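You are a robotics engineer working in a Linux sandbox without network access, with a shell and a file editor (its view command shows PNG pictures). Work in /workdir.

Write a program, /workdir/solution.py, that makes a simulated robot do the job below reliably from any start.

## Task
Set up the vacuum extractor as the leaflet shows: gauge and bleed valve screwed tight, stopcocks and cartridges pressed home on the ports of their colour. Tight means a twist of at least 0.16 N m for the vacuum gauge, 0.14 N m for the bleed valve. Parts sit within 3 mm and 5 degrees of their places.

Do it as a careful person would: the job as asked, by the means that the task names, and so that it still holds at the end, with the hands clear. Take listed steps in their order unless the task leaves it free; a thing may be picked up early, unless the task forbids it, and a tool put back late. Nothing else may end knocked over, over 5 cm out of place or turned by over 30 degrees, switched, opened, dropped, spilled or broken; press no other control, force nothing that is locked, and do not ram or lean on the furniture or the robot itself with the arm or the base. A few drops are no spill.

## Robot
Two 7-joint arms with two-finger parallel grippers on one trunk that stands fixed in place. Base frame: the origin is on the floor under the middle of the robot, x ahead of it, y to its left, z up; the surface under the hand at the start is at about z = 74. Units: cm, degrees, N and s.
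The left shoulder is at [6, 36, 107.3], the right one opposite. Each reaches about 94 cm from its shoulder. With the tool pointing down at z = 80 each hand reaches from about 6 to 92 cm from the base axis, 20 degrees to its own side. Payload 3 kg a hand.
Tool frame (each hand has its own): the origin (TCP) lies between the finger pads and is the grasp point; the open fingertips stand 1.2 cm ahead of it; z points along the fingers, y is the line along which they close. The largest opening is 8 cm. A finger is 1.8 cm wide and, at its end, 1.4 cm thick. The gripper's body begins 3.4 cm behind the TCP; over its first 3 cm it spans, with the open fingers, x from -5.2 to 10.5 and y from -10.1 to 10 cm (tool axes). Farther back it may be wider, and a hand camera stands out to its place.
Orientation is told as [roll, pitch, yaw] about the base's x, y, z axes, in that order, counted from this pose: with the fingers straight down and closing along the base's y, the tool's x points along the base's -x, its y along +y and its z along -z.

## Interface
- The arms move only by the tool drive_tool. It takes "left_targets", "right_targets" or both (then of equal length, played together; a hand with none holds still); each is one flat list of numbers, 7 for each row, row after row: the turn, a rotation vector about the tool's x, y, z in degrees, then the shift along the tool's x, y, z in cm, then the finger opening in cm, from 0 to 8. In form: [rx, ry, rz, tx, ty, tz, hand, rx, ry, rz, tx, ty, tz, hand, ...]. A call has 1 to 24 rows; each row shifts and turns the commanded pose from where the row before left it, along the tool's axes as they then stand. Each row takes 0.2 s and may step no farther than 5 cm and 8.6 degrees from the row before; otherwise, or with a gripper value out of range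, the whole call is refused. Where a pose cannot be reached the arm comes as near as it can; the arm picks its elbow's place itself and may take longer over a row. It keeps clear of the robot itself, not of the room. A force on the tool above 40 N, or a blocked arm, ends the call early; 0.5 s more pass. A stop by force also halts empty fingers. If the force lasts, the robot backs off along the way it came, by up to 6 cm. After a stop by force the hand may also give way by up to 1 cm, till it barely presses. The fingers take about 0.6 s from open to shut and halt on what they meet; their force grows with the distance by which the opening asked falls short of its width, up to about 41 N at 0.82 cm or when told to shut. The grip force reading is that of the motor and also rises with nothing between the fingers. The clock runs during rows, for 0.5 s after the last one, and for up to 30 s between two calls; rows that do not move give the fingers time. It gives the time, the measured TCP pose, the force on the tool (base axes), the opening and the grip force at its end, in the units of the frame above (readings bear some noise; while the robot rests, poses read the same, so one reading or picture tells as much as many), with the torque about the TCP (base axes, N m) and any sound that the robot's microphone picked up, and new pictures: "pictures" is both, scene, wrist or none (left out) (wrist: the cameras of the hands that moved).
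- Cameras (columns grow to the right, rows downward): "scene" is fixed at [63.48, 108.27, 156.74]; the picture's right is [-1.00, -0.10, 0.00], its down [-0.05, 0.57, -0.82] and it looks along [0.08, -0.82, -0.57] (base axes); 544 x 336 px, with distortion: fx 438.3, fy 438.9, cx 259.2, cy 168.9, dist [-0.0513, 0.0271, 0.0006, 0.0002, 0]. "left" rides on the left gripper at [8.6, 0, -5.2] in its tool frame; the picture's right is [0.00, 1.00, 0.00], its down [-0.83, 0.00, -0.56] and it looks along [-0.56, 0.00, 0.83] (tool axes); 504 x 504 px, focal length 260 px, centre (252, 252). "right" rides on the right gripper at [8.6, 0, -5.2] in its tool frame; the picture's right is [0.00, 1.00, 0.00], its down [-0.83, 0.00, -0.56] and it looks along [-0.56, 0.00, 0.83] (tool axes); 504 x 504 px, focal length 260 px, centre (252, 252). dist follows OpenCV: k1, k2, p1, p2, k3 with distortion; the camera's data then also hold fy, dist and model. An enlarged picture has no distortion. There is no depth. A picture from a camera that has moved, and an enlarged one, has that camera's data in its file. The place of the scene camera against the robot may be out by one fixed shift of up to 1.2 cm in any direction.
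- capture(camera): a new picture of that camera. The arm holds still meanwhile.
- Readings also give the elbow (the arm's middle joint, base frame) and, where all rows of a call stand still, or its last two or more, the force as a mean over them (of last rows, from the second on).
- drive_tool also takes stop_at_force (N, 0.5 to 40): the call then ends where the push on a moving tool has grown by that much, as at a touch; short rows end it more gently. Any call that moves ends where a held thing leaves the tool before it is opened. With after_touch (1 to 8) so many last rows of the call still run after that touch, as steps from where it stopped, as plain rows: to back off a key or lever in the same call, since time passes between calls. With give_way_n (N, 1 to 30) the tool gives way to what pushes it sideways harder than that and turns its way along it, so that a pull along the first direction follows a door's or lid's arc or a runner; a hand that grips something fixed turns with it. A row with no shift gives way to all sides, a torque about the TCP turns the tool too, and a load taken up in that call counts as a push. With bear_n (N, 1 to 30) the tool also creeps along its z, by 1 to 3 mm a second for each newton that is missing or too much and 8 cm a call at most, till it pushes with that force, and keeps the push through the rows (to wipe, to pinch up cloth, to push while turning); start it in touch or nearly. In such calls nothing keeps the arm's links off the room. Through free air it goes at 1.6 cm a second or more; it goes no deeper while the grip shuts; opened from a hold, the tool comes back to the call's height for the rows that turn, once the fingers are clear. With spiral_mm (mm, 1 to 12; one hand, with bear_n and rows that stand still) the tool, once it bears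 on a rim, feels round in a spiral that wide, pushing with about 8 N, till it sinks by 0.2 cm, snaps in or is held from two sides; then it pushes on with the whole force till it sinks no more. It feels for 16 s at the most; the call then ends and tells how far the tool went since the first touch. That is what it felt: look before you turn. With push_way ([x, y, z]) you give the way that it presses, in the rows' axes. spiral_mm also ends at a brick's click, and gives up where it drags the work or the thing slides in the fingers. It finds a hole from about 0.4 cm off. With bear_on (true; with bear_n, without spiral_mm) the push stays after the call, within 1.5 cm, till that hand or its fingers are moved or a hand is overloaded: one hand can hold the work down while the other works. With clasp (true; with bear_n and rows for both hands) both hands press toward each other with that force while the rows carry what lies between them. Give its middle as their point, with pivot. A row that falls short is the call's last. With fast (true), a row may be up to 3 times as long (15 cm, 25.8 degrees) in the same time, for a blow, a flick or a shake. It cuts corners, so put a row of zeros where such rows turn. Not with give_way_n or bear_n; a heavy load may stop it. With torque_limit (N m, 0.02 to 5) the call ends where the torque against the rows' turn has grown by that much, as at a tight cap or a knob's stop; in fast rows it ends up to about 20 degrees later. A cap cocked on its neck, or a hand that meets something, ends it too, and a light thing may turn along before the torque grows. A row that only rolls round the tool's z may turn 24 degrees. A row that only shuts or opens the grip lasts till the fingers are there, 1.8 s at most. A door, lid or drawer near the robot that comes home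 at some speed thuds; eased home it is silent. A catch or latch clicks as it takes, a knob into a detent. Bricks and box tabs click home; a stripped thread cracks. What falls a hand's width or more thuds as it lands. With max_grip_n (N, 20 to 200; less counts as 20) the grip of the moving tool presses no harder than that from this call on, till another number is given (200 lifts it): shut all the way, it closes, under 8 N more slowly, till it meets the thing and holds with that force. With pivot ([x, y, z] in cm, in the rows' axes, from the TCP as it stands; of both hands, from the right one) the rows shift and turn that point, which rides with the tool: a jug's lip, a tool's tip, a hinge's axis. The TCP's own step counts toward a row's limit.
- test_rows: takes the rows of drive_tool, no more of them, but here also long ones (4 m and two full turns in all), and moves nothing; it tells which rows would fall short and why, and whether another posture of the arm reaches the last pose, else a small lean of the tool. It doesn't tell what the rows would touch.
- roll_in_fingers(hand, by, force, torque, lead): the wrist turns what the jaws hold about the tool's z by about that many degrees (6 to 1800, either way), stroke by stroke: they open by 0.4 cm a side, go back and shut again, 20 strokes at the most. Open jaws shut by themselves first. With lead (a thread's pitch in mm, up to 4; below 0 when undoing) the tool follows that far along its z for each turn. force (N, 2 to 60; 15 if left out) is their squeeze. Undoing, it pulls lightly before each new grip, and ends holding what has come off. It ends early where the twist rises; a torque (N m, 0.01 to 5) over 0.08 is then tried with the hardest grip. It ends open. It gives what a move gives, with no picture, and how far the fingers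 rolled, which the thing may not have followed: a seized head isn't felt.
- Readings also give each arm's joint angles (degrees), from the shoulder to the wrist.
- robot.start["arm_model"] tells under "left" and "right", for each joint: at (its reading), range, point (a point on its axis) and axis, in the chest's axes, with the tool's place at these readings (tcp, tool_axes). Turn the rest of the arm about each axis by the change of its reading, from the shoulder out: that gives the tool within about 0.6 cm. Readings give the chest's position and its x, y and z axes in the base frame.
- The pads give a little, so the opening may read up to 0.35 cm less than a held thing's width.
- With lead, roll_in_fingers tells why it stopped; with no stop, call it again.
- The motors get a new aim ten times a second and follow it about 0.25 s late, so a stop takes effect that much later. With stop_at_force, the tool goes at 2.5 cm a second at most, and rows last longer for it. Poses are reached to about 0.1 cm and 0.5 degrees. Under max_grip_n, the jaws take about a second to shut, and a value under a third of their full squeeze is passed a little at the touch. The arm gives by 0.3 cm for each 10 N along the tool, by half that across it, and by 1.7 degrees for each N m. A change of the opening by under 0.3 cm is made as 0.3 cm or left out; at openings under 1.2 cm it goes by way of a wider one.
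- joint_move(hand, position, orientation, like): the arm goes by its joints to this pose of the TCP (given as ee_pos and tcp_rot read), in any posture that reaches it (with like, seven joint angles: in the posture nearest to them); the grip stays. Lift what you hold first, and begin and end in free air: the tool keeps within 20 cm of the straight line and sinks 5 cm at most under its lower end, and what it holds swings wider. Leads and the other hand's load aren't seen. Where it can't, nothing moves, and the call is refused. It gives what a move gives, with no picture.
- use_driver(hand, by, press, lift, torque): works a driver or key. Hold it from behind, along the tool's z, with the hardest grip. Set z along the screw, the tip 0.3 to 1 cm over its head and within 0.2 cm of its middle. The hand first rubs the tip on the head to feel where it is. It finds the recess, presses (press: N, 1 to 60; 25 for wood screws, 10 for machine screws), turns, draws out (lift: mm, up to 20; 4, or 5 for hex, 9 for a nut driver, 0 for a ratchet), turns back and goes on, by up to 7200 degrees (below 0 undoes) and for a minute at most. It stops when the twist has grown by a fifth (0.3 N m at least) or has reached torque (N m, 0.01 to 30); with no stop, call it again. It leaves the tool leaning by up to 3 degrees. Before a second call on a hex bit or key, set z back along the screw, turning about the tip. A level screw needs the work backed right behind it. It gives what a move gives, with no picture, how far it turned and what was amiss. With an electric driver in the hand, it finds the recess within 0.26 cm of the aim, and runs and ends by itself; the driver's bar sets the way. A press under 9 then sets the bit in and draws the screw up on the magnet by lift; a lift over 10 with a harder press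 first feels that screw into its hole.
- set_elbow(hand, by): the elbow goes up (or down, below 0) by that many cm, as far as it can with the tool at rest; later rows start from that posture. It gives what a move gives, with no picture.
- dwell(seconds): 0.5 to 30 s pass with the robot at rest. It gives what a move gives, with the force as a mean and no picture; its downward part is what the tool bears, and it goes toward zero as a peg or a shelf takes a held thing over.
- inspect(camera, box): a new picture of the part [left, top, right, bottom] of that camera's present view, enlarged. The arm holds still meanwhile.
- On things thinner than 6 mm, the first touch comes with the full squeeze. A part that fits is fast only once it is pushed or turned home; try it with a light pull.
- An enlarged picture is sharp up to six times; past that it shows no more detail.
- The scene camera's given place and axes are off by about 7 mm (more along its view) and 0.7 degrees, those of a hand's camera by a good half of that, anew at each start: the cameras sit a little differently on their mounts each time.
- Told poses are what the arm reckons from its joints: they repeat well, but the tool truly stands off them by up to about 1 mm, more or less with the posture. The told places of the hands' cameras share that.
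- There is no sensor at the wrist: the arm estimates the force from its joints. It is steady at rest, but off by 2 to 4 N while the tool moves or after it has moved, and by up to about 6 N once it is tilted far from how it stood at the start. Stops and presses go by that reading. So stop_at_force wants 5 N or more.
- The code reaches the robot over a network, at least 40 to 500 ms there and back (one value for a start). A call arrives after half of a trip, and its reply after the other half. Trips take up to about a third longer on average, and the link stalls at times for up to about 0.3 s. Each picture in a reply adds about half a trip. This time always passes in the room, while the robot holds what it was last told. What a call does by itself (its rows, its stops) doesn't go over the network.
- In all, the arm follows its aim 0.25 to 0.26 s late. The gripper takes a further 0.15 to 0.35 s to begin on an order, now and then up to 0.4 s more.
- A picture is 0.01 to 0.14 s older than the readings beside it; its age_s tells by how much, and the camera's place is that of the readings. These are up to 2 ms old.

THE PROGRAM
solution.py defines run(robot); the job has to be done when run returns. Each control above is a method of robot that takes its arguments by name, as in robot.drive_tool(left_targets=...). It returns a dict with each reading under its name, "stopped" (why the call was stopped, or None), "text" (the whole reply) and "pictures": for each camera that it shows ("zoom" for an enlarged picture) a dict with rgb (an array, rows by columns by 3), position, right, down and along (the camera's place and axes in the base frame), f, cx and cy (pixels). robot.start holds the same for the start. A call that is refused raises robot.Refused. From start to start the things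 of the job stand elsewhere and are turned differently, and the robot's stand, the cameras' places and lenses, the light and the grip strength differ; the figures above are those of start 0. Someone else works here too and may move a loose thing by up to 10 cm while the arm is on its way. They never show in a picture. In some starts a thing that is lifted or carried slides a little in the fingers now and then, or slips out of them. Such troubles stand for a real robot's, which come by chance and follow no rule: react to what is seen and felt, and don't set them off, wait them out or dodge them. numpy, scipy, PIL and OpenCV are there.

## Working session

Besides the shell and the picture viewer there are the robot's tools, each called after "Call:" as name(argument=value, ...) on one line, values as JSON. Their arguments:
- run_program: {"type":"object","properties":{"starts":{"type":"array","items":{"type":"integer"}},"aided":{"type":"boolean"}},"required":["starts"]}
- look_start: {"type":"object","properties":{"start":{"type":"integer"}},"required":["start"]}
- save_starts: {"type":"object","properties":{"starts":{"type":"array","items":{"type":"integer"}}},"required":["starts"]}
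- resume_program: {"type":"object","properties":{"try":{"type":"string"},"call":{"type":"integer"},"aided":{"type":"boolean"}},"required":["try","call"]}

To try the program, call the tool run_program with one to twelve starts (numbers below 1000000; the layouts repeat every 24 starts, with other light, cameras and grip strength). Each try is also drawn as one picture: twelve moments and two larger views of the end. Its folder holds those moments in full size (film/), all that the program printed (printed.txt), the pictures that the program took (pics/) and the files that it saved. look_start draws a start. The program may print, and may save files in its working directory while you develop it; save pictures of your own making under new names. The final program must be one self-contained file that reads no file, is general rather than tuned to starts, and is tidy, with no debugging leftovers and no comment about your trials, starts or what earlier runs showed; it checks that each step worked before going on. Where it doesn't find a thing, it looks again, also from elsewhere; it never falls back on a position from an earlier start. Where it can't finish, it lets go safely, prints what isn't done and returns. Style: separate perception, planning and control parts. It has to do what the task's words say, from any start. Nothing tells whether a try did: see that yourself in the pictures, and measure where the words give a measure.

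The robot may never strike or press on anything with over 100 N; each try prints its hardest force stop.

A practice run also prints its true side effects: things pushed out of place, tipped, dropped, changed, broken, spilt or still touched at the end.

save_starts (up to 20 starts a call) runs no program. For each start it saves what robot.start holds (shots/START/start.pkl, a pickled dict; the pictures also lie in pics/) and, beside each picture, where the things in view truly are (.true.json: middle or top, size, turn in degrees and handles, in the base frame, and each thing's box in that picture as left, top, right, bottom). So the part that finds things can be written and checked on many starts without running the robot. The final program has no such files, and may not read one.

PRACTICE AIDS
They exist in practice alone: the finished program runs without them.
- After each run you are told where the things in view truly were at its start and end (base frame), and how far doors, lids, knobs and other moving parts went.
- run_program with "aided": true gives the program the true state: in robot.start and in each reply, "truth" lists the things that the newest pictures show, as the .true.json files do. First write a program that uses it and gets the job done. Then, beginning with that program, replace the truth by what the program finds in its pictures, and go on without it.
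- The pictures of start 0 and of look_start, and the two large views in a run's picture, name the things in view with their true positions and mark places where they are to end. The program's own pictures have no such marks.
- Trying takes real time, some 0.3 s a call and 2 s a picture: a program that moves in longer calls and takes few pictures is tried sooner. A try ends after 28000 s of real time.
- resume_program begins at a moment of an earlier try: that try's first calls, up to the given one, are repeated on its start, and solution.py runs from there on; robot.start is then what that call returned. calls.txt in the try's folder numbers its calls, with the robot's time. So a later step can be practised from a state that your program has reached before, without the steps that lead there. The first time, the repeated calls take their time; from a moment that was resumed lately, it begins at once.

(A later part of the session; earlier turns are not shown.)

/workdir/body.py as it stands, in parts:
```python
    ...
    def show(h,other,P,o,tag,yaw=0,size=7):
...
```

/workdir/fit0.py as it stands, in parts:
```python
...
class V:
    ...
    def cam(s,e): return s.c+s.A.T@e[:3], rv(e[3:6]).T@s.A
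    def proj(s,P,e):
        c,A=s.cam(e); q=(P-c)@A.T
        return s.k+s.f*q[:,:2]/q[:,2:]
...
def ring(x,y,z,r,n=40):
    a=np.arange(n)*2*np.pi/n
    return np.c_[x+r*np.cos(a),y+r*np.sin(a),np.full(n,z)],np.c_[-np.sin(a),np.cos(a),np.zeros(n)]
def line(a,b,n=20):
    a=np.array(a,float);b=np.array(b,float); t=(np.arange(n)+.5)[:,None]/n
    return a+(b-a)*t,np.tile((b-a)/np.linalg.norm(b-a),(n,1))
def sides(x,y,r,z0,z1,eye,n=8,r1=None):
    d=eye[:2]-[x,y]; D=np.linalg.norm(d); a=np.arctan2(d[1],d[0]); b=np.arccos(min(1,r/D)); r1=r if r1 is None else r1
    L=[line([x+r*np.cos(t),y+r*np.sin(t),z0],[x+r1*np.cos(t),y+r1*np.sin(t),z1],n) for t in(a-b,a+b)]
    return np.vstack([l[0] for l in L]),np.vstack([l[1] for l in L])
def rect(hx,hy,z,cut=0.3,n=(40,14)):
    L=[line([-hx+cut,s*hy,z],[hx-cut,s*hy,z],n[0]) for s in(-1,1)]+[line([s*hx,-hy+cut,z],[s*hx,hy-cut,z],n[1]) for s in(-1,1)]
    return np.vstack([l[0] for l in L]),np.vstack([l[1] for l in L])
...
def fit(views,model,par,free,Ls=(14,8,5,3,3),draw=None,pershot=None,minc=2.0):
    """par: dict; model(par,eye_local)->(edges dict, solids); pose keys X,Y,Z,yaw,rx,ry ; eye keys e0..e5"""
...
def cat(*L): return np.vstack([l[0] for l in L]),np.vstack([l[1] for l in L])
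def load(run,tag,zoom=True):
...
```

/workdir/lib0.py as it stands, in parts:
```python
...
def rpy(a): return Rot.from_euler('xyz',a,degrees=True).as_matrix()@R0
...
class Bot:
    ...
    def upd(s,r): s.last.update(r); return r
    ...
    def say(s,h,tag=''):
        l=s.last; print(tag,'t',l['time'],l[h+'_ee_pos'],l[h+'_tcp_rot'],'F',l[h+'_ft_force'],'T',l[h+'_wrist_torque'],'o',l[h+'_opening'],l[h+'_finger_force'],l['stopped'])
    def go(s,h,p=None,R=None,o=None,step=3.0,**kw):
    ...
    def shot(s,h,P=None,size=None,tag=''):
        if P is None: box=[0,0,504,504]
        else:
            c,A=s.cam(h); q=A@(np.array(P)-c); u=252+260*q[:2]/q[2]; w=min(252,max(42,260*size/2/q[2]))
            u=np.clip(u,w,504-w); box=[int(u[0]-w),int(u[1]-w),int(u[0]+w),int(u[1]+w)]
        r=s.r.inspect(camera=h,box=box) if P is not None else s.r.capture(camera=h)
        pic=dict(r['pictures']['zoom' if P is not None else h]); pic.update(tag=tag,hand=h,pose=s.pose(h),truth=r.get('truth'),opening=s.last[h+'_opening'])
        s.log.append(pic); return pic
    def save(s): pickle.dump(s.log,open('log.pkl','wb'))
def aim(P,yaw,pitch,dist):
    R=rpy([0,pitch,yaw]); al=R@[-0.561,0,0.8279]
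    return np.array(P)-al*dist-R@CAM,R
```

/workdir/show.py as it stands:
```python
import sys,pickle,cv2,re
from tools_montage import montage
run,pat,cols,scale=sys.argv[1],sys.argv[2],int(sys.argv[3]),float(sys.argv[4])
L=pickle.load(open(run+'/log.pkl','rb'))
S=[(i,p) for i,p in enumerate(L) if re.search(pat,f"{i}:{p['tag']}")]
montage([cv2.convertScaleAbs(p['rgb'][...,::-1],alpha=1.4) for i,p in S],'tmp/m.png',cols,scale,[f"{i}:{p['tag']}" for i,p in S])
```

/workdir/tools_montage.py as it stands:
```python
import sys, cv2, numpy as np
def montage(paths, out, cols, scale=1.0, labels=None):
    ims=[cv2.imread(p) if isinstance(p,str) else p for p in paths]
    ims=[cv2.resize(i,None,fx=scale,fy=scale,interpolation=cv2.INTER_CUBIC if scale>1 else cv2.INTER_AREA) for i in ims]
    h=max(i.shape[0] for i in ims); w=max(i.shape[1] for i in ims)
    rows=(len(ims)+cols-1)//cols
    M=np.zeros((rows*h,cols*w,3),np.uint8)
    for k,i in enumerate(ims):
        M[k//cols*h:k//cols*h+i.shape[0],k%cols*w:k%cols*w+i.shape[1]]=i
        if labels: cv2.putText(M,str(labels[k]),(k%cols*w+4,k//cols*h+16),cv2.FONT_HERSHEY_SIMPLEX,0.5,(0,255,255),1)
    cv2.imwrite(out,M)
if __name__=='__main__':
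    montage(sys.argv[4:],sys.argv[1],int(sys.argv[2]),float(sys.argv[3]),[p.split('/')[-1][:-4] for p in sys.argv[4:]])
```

View /workdir/tmp/m.png

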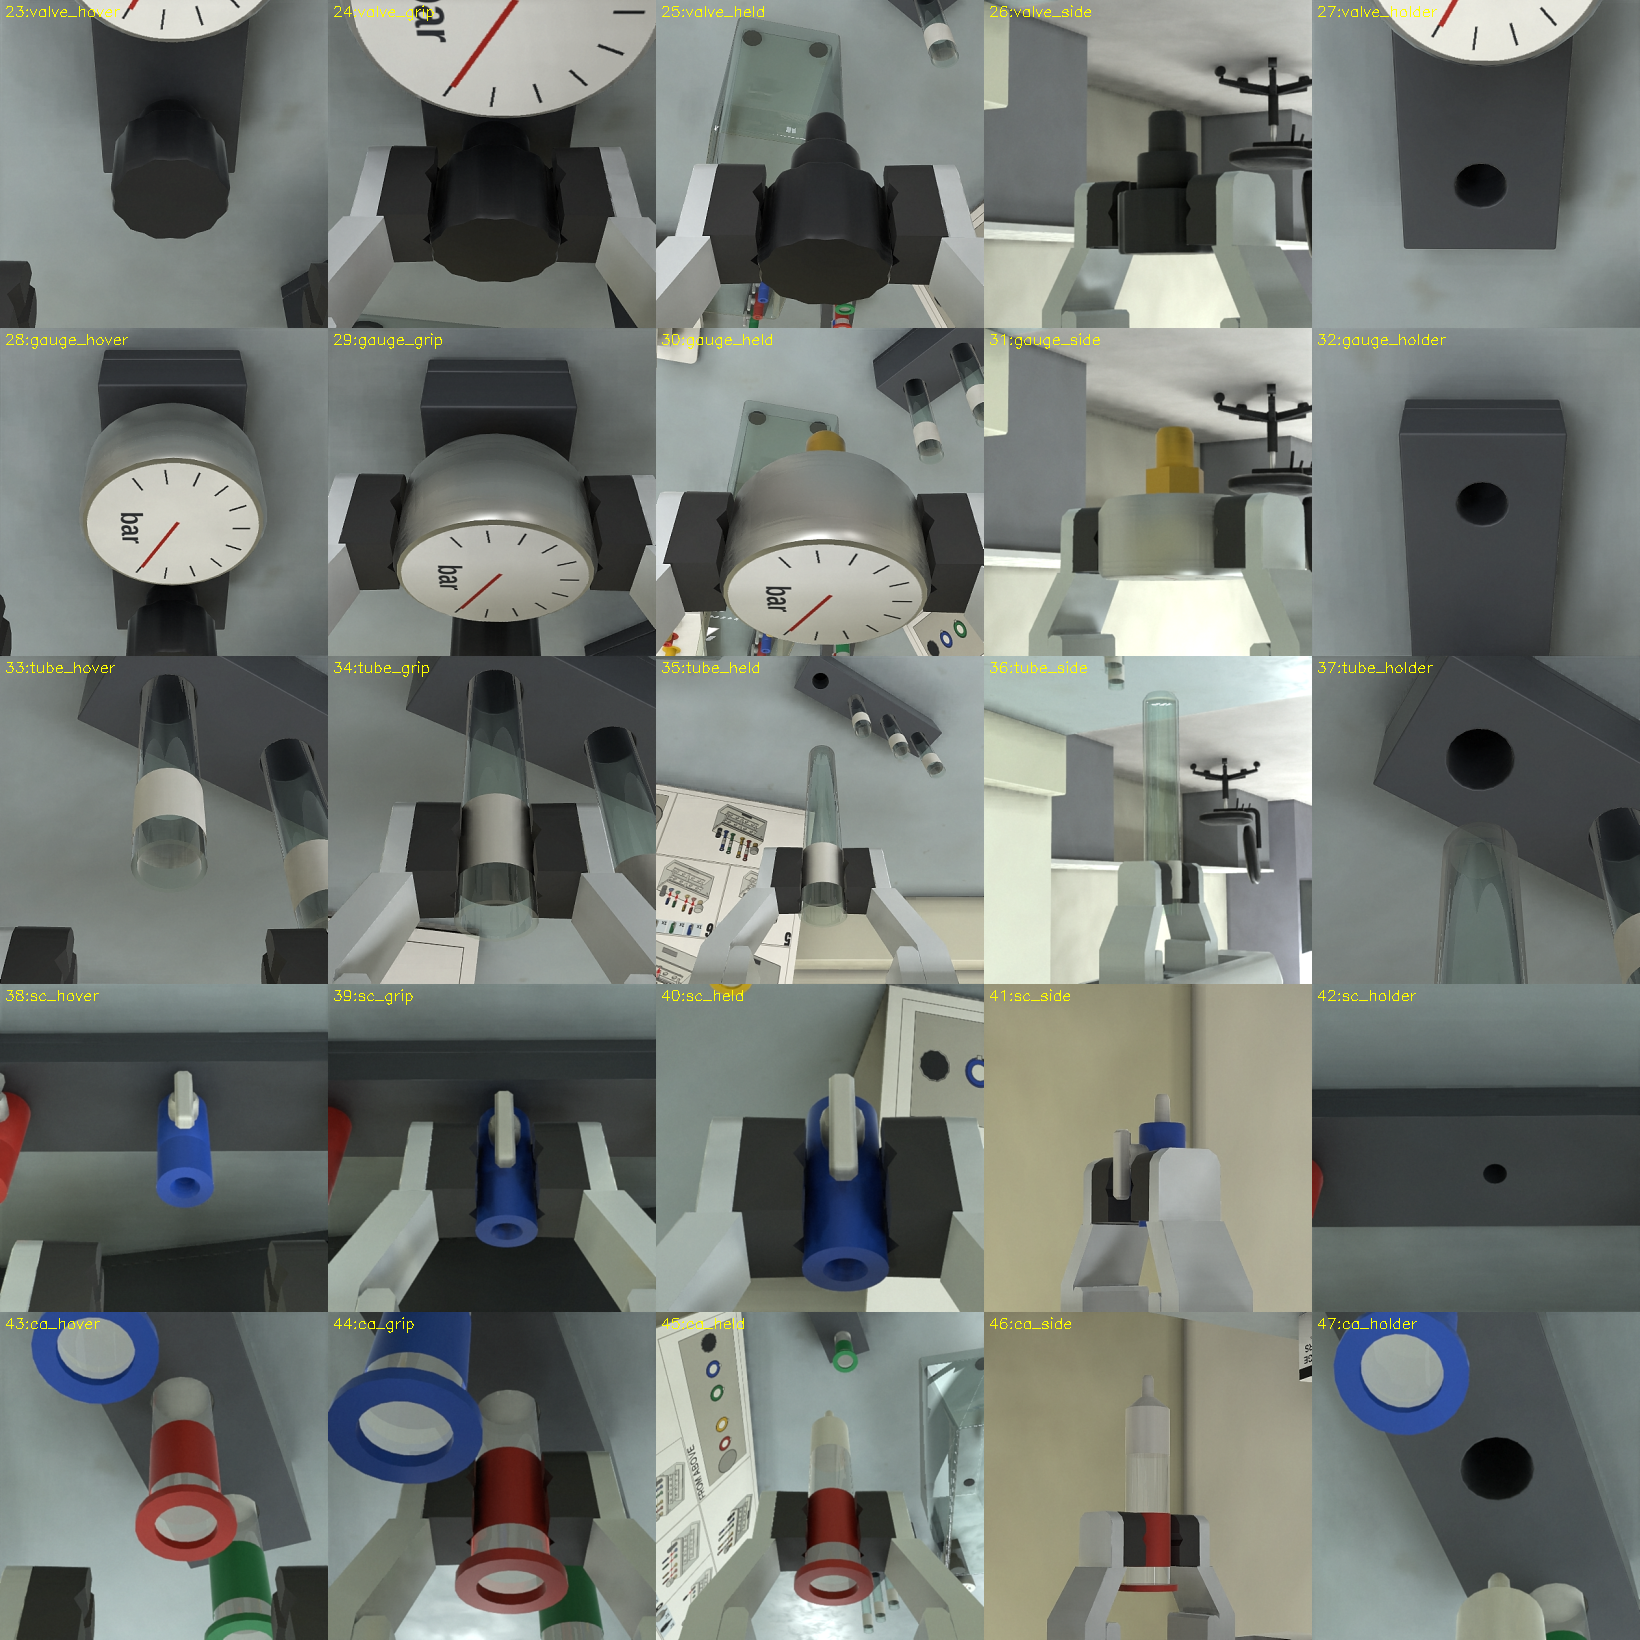

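```bash
cd /workdir; cat > m_side.py <<'E'
from fit0 import *
from tools_montage import montage
L=pickle.load(open('runs/006_start0/log.pkl','rb'))
E={'left':np.array([-0.2,-0.42,-0.45,-0.006,0.005,-0.0064]),'right':np.array([-0.36,-0.25,-0.45,0.001,-0.003,0.003])}
ims=[]
for i,sg,size in((26,1,5),(31,1,5),(36,1,11),(41,-1,4.4),(46,-1,9)):
    v=V(L[i]); e=E[v.hand]; Q=np.array([66,sg*8,104.]); c,A=v.cam(e); d=(Q-c); d[2]=0; d/=np.linalg.norm(d); r=np.array([-d[1],d[0],0])
    px=size/600; z0={26:1.5,31:1.5,36:1.5,41:1.2,46:1.9}[i]
    X,Z=np.meshgrid((np.arange(-180,180)+.5)*px,z0-(np.arange(600)+.5)*px)
    P=Q+X.reshape(-1,1)*r+Z.reshape(-1,1)*[0,0,1]; uv=v.proj(P,e).astype(np.float32).reshape(600,360,2)
    im=cv2.convertScaleAbs(cv2.remap(v.rgb[...,::-1],uv[...,0],uv[...,1],cv2.INTER_CUBIC),alpha=1.4)
    st=0.5 if size<6 else 1
    for z in np.arange(-12,2,st):
        y=int((z0-z)/px); cv2.line(im,(0,y),(30,y),(0,0,255),1); cv2.putText(im,'%.1f'%z,(32,y+4),0,0.4,(0,0,255),1)
        for k in range(1,5): y=int((z0-z-st*k/5)/px); cv2.line(im,(0,y),(12,y),(0,0,255),1)
    for x in np.arange(-3,3,st): u=int(180+x/px); cv2.line(im,(u,585),(u,600),(0,0,255),1)
    ims.append(im)
montage(ims,'tmp/m2.png',5)
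E
python3 m_side.py; python3 show.py runs/006_start0 '^(0|1|2|3|4|6|9|12|13|15|16|18):' 4 0.8
```

```text
(no output)
```

View /workdir/tmp/m2.png

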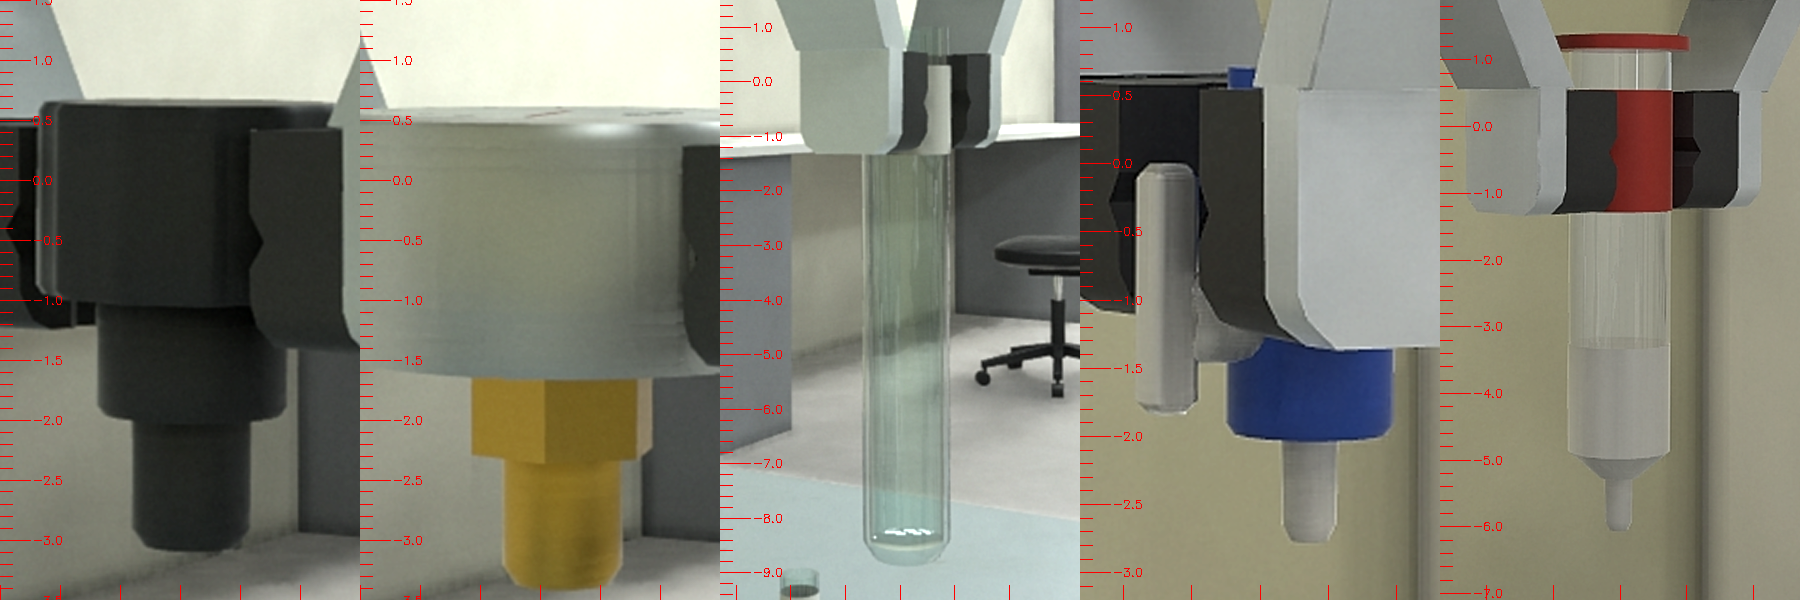

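View /workdir/tmp/m.png

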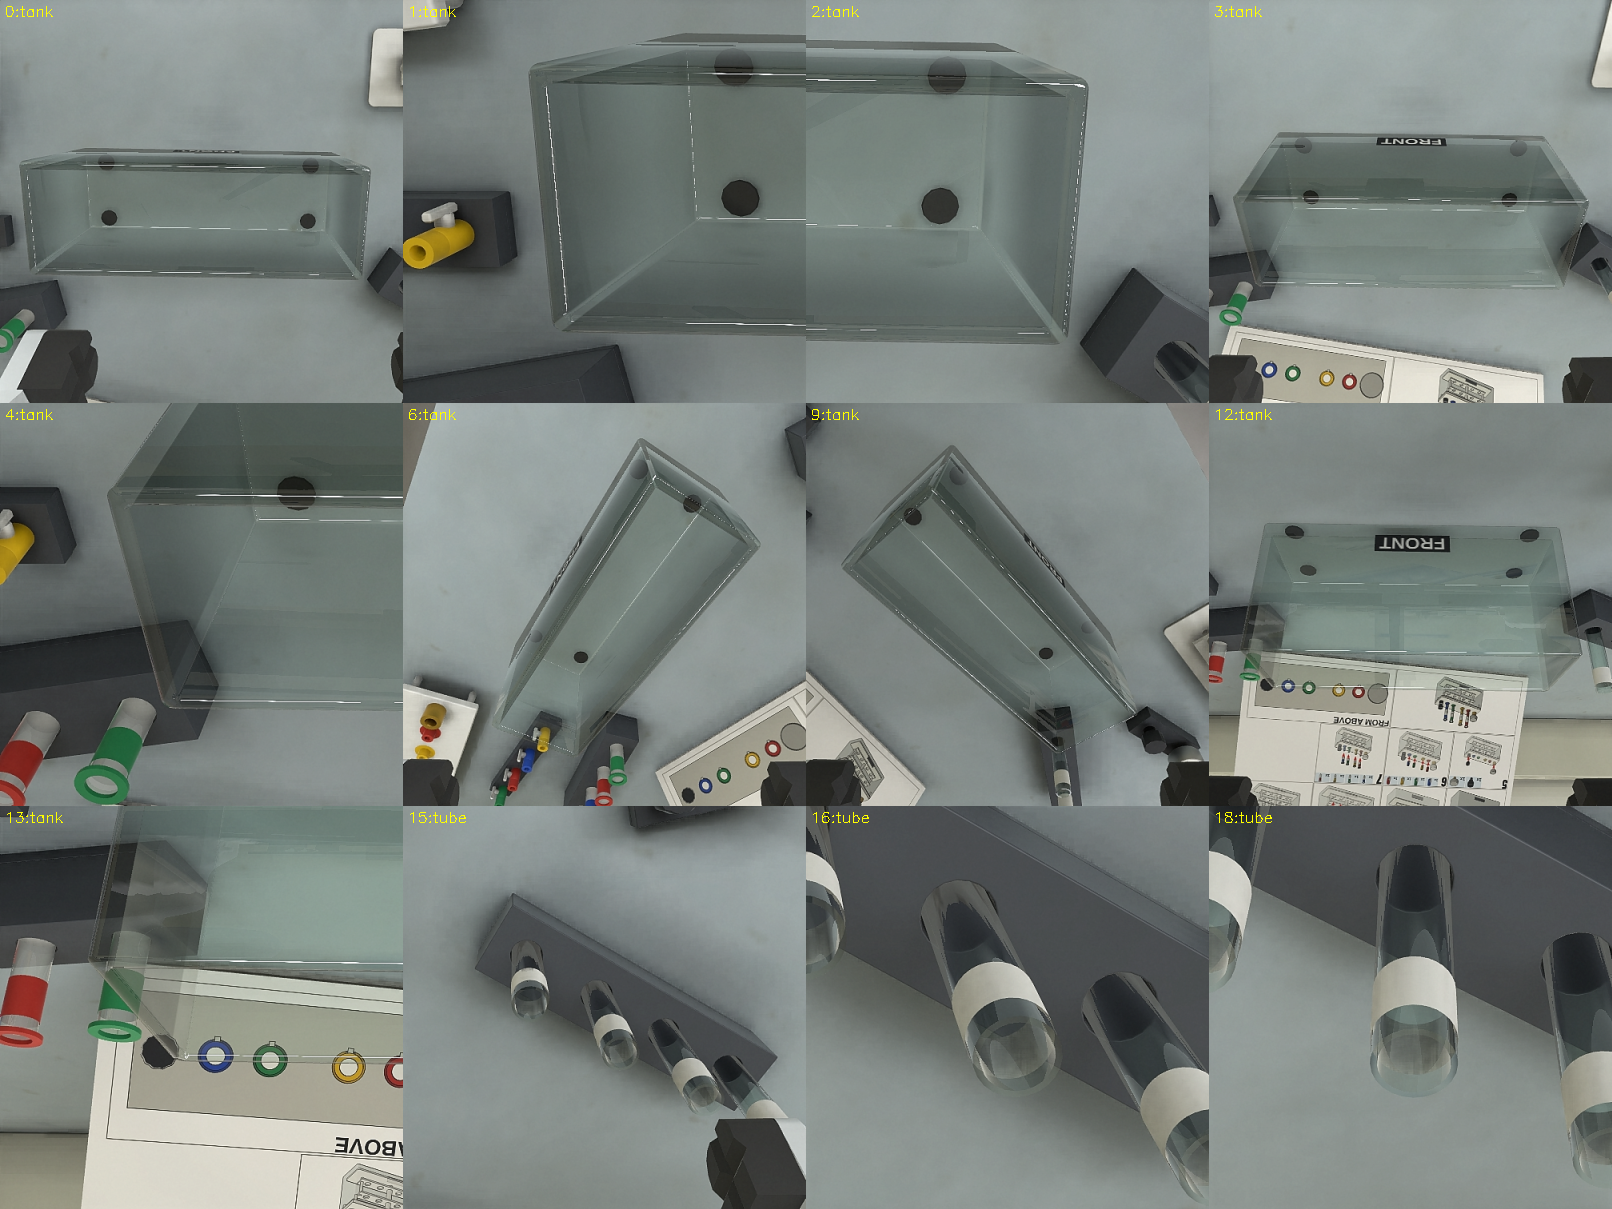

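```bash
cd /workdir
cat > m_all.py <<'E'
from fit0 import *
from tools_montage import montage
import sys
vs=load('runs/005_start0','lid')
def lid(p,eye):
    xs=[-6.6,-2.8,2.8,6.6]; H=3.4
    E={'flange':cat(*[ring(x,0,H+p['fh'],p['fr']) for x in xs]),
       'sock':cat(*[ring(x,0,H+p['sh'],p['sr'],24) for x in xs]),
       'btop':cat(*[ring(s*10.4,0,H+p['bh'],p['br']) for s in(-1,1)]),
       'bside':cat(*[sides(s*10.4,0,p['br'],H,H+p['bh'],eye) for s in(-1,1)]),
       'bhole':ring(-10.4,0,H+p['bh'],p['bi']),'vhole':ring(10.4,0,H+p['bh'],p['vi']),
       'plate':rect(p['hx'],p['hy'],H-0.1),'plate2':rect(p['hx'],p['hy'],H-p['th']),
       'legs':cat(*[sides(s*p['lx'],t*p['ly'],p['lr'],0.5,2.3,eye) for s in(-1,1) for t in (-1,1)])}
    S=[('c',x,0,p['sr'],H,H+p['sh']) for x in xs]+[('c',s*10.4,0,p['br'],H,H+p['bh']) for s in(-1,1)]+[('b',[-12.2,-4.2,H-p['th']],[12.2,4.2,H-0.1])]
    return E,S
par=dict(X=63.26,Y=-29.06,Z=74,yaw=-82.56,fh=0.02,fr=1.19,sh=1,sr=0.65,bh=1.8,br=1.1,bi=0.62,vi=0.62,hx=12.2,hy=4.2,th=.9,r0=-.36,r1=-.25,r2=-.45,lx=11,ly=3.2,lr=.35)
eye=[f'r{i}' for i in range(6)]
par,ims=fit(vs,lid,par,['X','Y','Z','yaw']+eye,Ls=(12,6))
par,ims=fit(vs,lid,par,['X','Y','Z','yaw','fh','fr','sh','sr','bh','br','bi','vi','hx','hy','th']+eye,Ls=(4,3))
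par,ims=fit(vs[12:],lid,par,['lx','ly','lr'],Ls=(25,15,8,4))
out=[ims[0],ims[2],ims[3],ims[5]]
ER={k:par[k] for k in eye}; EL=dict(zip([f'l{i}' for i in range(6)],[-0.205,-0.43,-0.45,-0.0059,0.0049,-0.0064]))
pickle.dump({**ER,**EL},open('tmp/eye0.pkl','wb'))
vs=load('runs/006_start0','tank')
def tank(p,eye):
    E={'feet':cat(*[ring(s*p['fx'],t*p['fy'],p['fz'],p['fr'],24) for s in(-1,1) for t in(-1,1)]),
       'rim':rect(p['hx'],p['hy'],p['H']),'rimin':rect(p['hx']-p['w'],p['hy']-p['w'],p['H']),
       'label':cat(*[line([-p['lx'],-4.2,z],[p['lx'],-4.2,z]) for z in(p['z0'],p['z1'])],*[line([s*p['lx'],-4.2,p['z0']],[s*p['lx'],-4.2,p['z1']],6) for s in(-1,1)])}
    return E,[]
par=dict(X=70.6,Y=3.4,Z=74,yaw=-91,fx=10.4,fy=2.8,fz=.1,fr=.8,hx=12.2,hy=4.2,H=11.7,w=.4,lx=3.2,z0=1.5,z1=3.3,**EL)
par,ims=fit(vs,tank,par,['X','Y','yaw','fx','fy','fr','lx','z0','z1'],Ls=(12,8,5))
par,ims=fit(vs,tank,par,['X','Y','yaw','fx','fy','fz','fr','lx','z0','z1','hx','hy','H','w'],Ls=(4,3,2))
out+=[ims[1],ims[3],ims[4],ims[12]]
montage(out,'tmp/m.png',4,0.8)
E
time python3 m_all.py
```

```text
n 3921 med 0.62 {'bhole': (240, 0.66), 'bside': (192, 0.71), 'btop': (448, 0.55), 'flange': (1174, 0.49), 'legs': (82, 2.26), 'plate': (588, 1.4), 'plate2': (246, 0.83), 'sock': (711, 0.59), 'vhole': (240, 0.46)}
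{'X': 63.266, 'Y': -29.064, 'Z': 73.956, 'yaw': -82.523, 'r0': -0.3508, 'r1': -0.2908, 'r2': -0.4976, 'r3': -0.0009, 'r4': -0.0035, 'r5': 0.0036}
n 3832 med 0.47 {'bhole': (231, 0.63), 'bside': (191, 0.58), 'btop': (436, 0.41), 'flange': (1174, 0.44), 'legs': (66, 1.01), 'plate': (554, 0.55), 'plate2': (246, 0.68), 'sock': (698, 0.44), 'vhole': (236, 0.28)}
{'X': 63.268, 'Y': -29.064, 'Z': 73.905, 'yaw': -82.562, 'fh': 0.078, 'fr': 1.185, 'sh': 1.052, 'sr': 0.652, 'bh': 1.849, 'br': 1.095, 'bi': 0.621, 'vi': 0.622, 'hx': 12.179, 'hy': 4.195, 'th': 0.798, 'r0': -0.3464, 'r1': -0.3283, 'r2': -0.4895, 'r3': -0.0023, 'r4': -0.0036, 'r5': 0.0039}
n 1314 med 0.47 {'bhole': (80, 0.41), 'bside': (64, 0.51), 'btop': (160, 0.37), 'flange': (348, 0.43), 'legs': (76, 0.26), 'plate': (182, 1.17), 'plate2': (90, 0.63), 'sock': (234, 0.45), 'vhole': (80, 0.27)}
{'lx': 11.097, 'ly': 3.144, 'lr': 0.392}
n 2821 med 1.32 {'feet': (751, 0.58), 'label': (260, 0.7), 'rim': (901, 2.01), 'rimin': (909, 1.98)}
{'X': 70.514, 'Y': 3.45, 'yaw': -90.503, 'fx': 9.988, 'fy': 2.836, 'fr': 0.797, 'lx': 2.989, 'z0': 1.621, 'z1': 2.946}
n 2702 med 0.52 {'feet': (750, 0.37), 'label': (258, 0.53), 'rim': (905, 0.57), 'rimin': (789, 0.62)}
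{'X': 70.564, 'Y': 3.443, 'yaw': -90.519, 'fx': 9.988, 'fy': 2.797, 'fz': 0.108, 'fr': 0.793, 'lx': 2.998, 'z0': 1.58, 'z1': 2.918, 'hx': 12.151, 'hy': 4.159, 'H': 11.572, 'w': 0.337}
real	0m18.442s
user	0m24.090s
sys	0m0.343s
```

View /workdir/tmp/m.png

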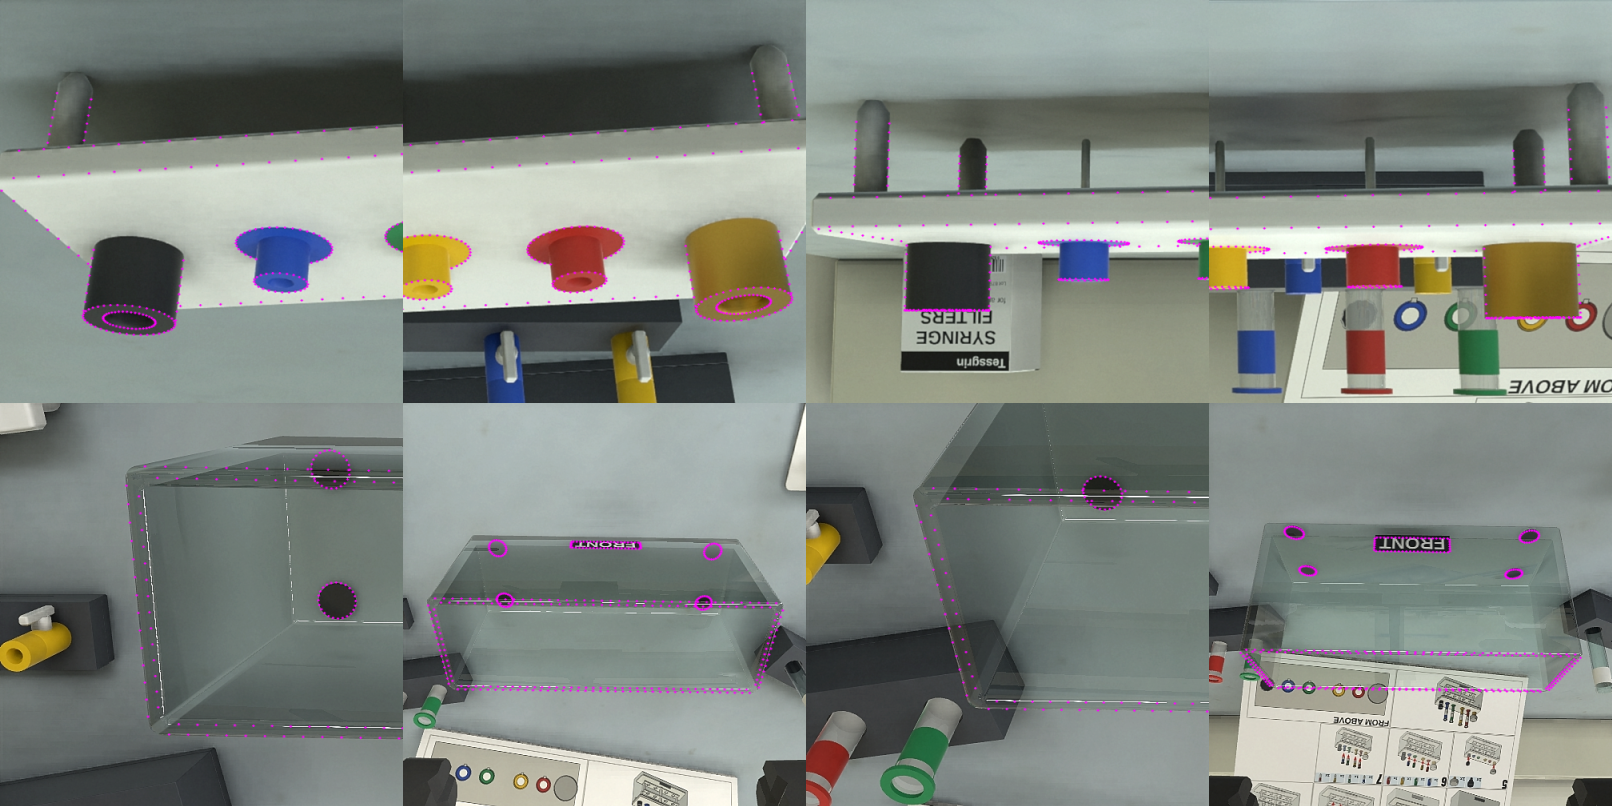

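```bash
cd /workdir
cat > m_all2.py <<'E'
from fit0 import *
from tools_montage import montage
EYE=pickle.load(open('tmp/eye0.pkl','rb'))
def block(p):
    hx,hy,h=p['hx'],p['hy'],p['h']
    return {'top':rect(hx,hy,h),'bot':rect(hx,hy,0.02),'vert':cat(*[line([s*hx,t*hy,0],[s*hx,t*hy,h],5) for s in(-1,1) for t in(-1,1)])},[('b',[-hx,-hy,-1],[hx,hy,h])]
xs=[-6.75,-2.25,2.25,6.75]
out=[]
def tubes(p,eye):
    E,S=block(p)
    E['b1']=cat(*[ring(x,0,p['b1'],p['r'],24) for x in xs]);E['b0']=cat(*[ring(x,0,p['b0'],p['r'],24) for x in xs])
    E['side']=cat(*[sides(x,0,p['r'],p['b0'],p['b1'],eye) for x in xs]); E['lip']=cat(*[ring(x,0,p['top'],p['r2'],24) for x in xs])
    E['glass']=cat(*[sides(x,0,p['r2'],p['h'],p['b0'],eye) for x in xs])
    return E,S+[('c',x,0,p['r'],p['b0'],p['b1']) for x in xs]
vs=load('runs/006_start0','tube')
par=dict(X=82.37,Y=28.45,Z=74,yaw=-120,hx=8.5,hy=1.8,h=3.5,b1=9.4,b0=7.9,r=.79,r2=.78,top=10.2,**EYE)
par,ims=fit(vs,tubes,par,['X','Y','yaw','hx','hy','h','b0','b1'],Ls=(25,15,10,6))
par,ims=fit(vs,tubes,par,['X','Y','yaw','hx','hy','h','b0','b1','r','r2','top'],Ls=(5,3)); out+=[ims[2],ims[3]]
def gv(p,eye):
    E,S=block(p)
    E['dial']=ring(-3,0,p['gz'],p['dr']); E['can']=sides(-3,0,p['gr'],2.5,4.3,eye); E['canb']=ring(-3,0,p['gb'],p['gr'])
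    E['knob']=ring(3,0,p['vz'],p['vr']); E['ks']=sides(3,0,p['vr'],2.8,4.1,eye)
    return E,S+[('c',-3,0,p['gr'],p['gb'],p['gz']-.05),('c',3,0,p['vr'],2.65,p['vz'])]
vs=load('runs/005_start0','gv')[:4]
par=dict(X=69.55,Y=32.8,Z=74,yaw=-78,hx=4.8,hy=1.8,h=1.65,gz=4.5,dr=1.88,gr=2,gb=2.4,vz=4.3,vr=1.27,**EYE)
par,ims=fit(vs,gv,par,['X','Y','yaw','hx','hy','h'],Ls=(20,12,8))
par,ims=fit(vs,gv,par,['X','Y','yaw','hx','hy','h','gz','dr','gr','gb','vz','vr'],Ls=(5,3)); out+=[ims[1],ims[2]]
def sc(p,eye):
    E,S=block(p)
    E['topr']=cat(*[ring(x,0,p['top'],p['r'],24) for x in xs]); E['hole']=cat(*[ring(x,0,p['top'],p['hr'],16) for x in xs]); E['side']=cat(*[sides(x,0,p['r'],p['h'],p['top'],eye) for x in xs])
    return E,S+[('c',x,0,p['r'],0,p['top']) for x in xs]+[('b',[x-.2,-1.4,1.55],[x+.2,-.6,3.4]) for x in xs]
vs=load('runs/006_start0','sc_hover')+load('runs/005_start0','sc')[:1]+load('runs/005_start0','lid',False)[:4]
par=dict(X=74.2,Y=-24.65,Z=74,yaw=-90,hx=8.5,hy=1.5,h=1.35,top=4.1,r=.6,hr=.32,**EYE)
par,ims=fit(vs,sc,par,['X','Y','yaw','hx','hy','h'],Ls=(12,8,5))
par,ims=fit(vs,sc,par,['X','Y','yaw','hx','hy','h','top','r','hr'],Ls=(4,3)); out+=[ims[0],ims[2][200:452,150:402].repeat(2,0).repeat(2,1)]
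def ca(p,eye):
    E,S=block(p)
    E['topr']=cat(*[ring(x,0,p['top'],p['fr'],24) for x in xs]); E['in']=cat(*[ring(x,0,p['top'],p['hr'],16) for x in xs]); E['side']=cat(*[sides(x,0,p['r'],p['b0'],p['b1'],eye) for x in xs])
    E['b1']=cat(*[ring(x,0,p['b1'],p['r'],24) for x in xs]);E['b0']=cat(*[ring(x,0,p['b0'],p['r'],24) for x in xs]); E['fb']=cat(*[ring(x,0,p['fb'],p['fr'],24) for x in xs])
    return E,S+[('c',x,0,p['r'],0,p['fb']) for x in xs]+[('c',x,0,p['fr'],p['fb'],p['top']) for x in xs]
vs=load('runs/006_start0','ca_hover')+load('runs/005_start0','ca')+load('runs/005_start0','lid',False)[:4]
par=dict(X=83.6,Y=-20.7,Z=74,yaw=-80,hx=8.5,hy=1.8,h=3.3,top=7.9,fb=7.7,fr=1.05,r=.76,hr=.65,b0=5.2,b1=7.1,**EYE)
par,ims=fit(vs,ca,par,['X','Y','yaw','hx','hy','h','b0','b1'],Ls=(12,8,5))
par,ims=fit(vs,ca,par,['X','Y','yaw','hx','hy','h','top','r','hr','fr','fb','b0','b1'],Ls=(4,3)); out+=[ims[0],ims[1]]
montage(out,'tmp/m.png',4,0.8)
E
time python3 m_all2.py | grep -v '^n '
```

```text
Traceback (most recent call last):
  File "/workdir/m_all2.py", line 16, in <module>
    par=dict(X=82.37,Y=28.45,Z=74,yaw=-120,hx=8.5,hy=1.8,h=3.5,b1=9.4,b0=7.9,r=.79,r2=.78,top=10.2,**EYE)
TypeError: dict() got multiple values for keyword argument 'r2'

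real	0m0.829s
user	0m0.896s
sys	0m0.115s
```

View /workdir/tmp/m.png

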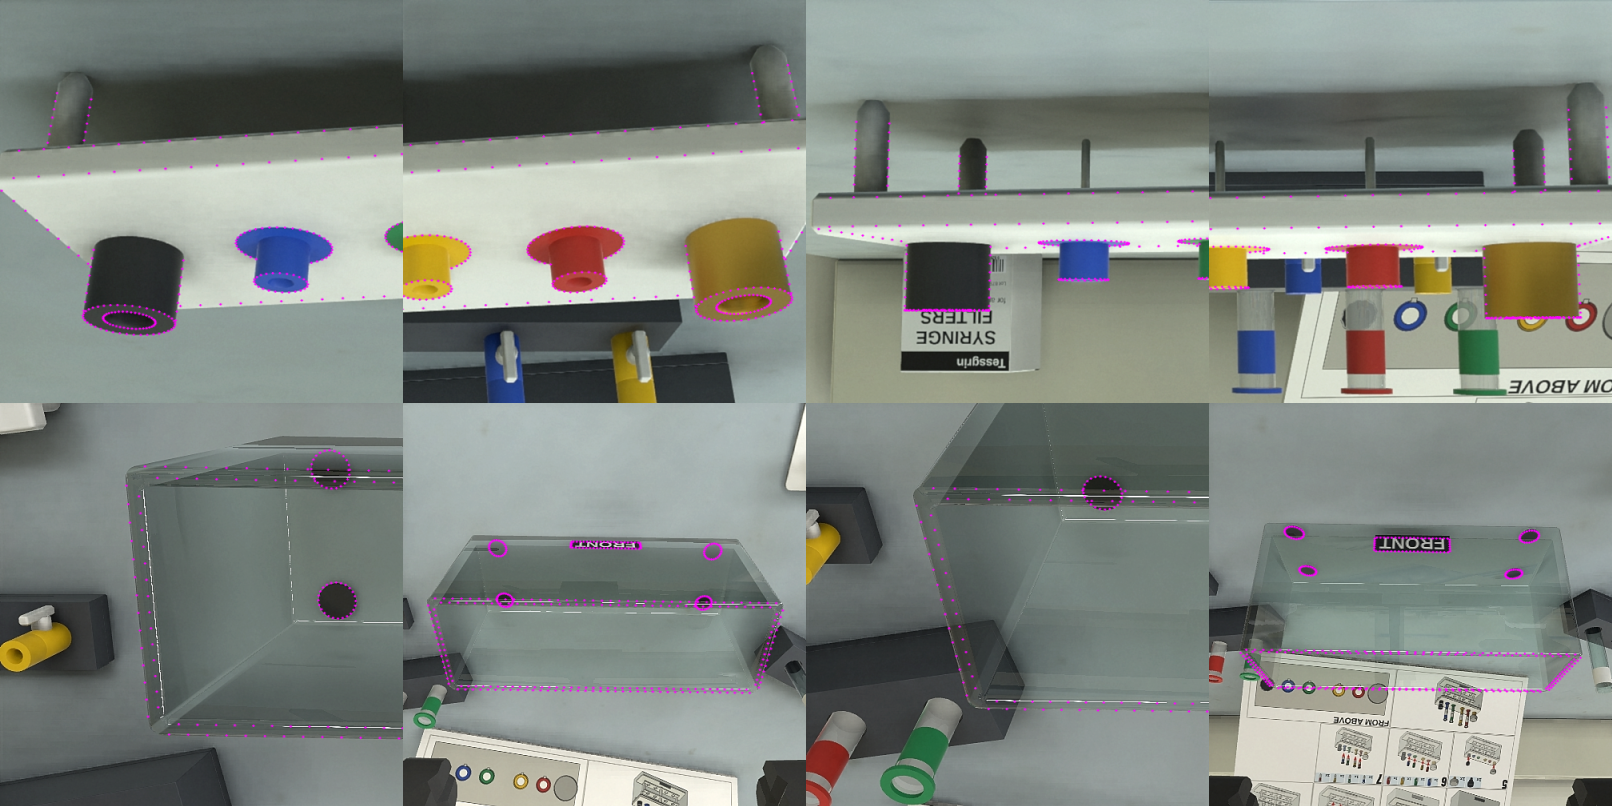

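```bash
cd /workdir; sed -i "s/p\['r2'\]/p['rg']/g; s/r2=.78/rg=.78/; s/'r','r2'/'r','rg'/" m_all2.py; rm tmp/m.png; time python3 m_all2.py | grep -v '^n '
```

```text
{'X': 82.384, 'Y': 28.46, 'yaw': -120.28, 'hx': 8.805, 'hy': 2.062, 'h': 3.436, 'b0': 7.822, 'b1': 9.443}
{'X': 82.399, 'Y': 28.456, 'yaw': -120.231, 'hx': 8.813, 'hy': 2.069, 'h': 3.413, 'b0': 7.84, 'b1': 9.441, 'r': 0.819, 'rg': 0.8, 'top': 10.14}
{'X': 69.605, 'Y': 32.869, 'yaw': -77.759, 'hx': 4.746, 'hy': 1.746, 'h': 1.655}
{'X': 69.607, 'Y': 32.867, 'yaw': -77.545, 'hx': 4.752, 'hy': 1.752, 'h': 1.638, 'gz': 4.495, 'dr': 1.802, 'gr': 1.991, 'gb': 2.479, 'vz': 4.229, 'vr': 1.248}
{'X': 74.51, 'Y': -24.558, 'yaw': -89.663, 'hx': 8.22, 'hy': 1.474, 'h': 1.403}
{'X': 74.521, 'Y': -24.542, 'yaw': -89.719, 'hx': 8.212, 'hy': 1.479, 'h': 1.404, 'top': 4.106, 'r': 0.618, 'hr': 0.288}
{'X': 83.534, 'Y': -20.584, 'yaw': -79.599, 'hx': 8.781, 'hy': 2.032, 'h': 3.603, 'b0': 5.336, 'b1': 7.115}
{'X': 83.528, 'Y': -20.579, 'yaw': -79.618, 'hx': 8.779, 'hy': 2.03, 'h': 3.607, 'top': 7.925, 'r': 0.777, 'hr': 0.628, 'fr': 1.031, 'fb': 7.727, 'b0': 5.339, 'b1': 7.12}
real	0m10.863s
user	0m17.450s
sys	0m0.331s
```

View /workdir/tmp/m.png

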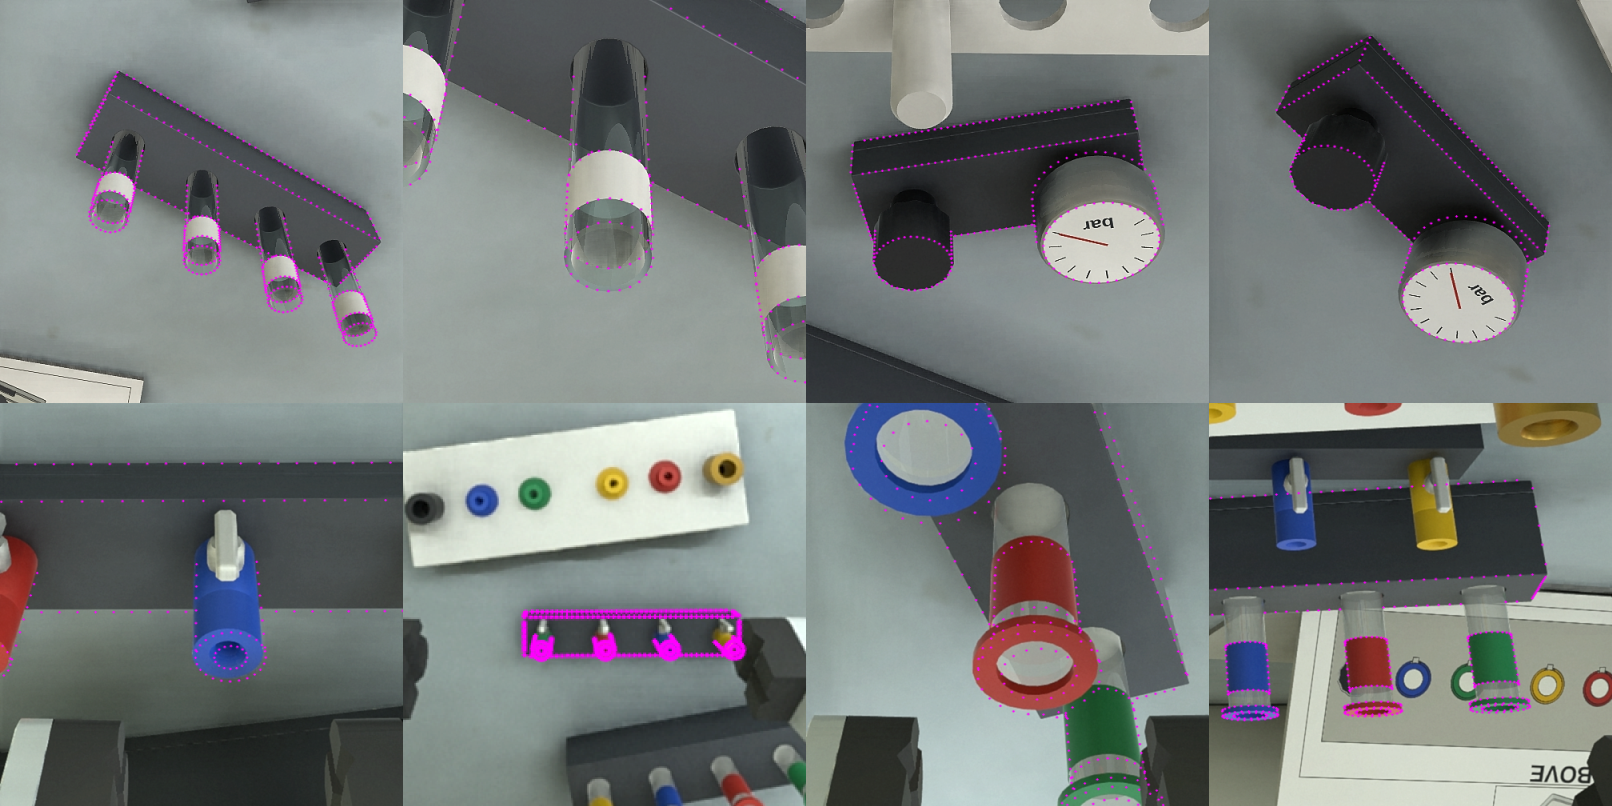

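```bash
cd /workdir
cat > body.py <<'E'
def run(robot):
    b=Bot(robot)
    b.go('right',[52,-40,105],rpy([0,0,0]))
    Q=np.array([62,8,104.])
    for yaw,o in ((0,8),(-90,8),(-90,2),(-180,2)):
        b.go('left',Q,rpy([0,0,yaw]),o); b.go('left',Q,rpy([0,0,yaw]),o); b.say('left')
        if yaw==0:
            p,Ro=aim(Q+[0,0,4],90,-56,44); b.go('right',p,Ro); b.say('right')
        b.shot('right',Q+[0,0,8],32,tag='hand'); b.shot('right',Q+[0,0,1.5],14,tag='hand')
    b.go('right',[52,-40,105],rpy([0,0,0]))
    b.go('left',[72,10,100],rpy([0,0,-90])); b.say('left')
    def row(*r,n=1,**k):
        b.upd(robot.drive_tool(left_targets=list(r)*n,**k)); b.say('left',str(r))
    row(0,0,0,0,0,0,2)
    row(0,0,0,0,0,0,2)
    for i in range(5): row(0,0,0,0.03,0,0,2)
    for i in range(5): row(0,0,0,-0.03,0,0,2)
    for i in range(4): row(0,0,0,0,0.03,0,2)
    for i in range(4): row(0,0,0,0,-0.03,0,2)
    for i in range(3): row(0.15,0,0,0,0,0,2)
    for i in range(3): row(-0.15,0,0,0,0,0,2)
    for i in range(3): row(0,0,0,0,0,0.5,2)
    for i in range(3): row(0,0,0,0,0,-0.5,2)
    b.save()
E
cat lib0.py body.py > solution.py
```

```text
(no output)
```

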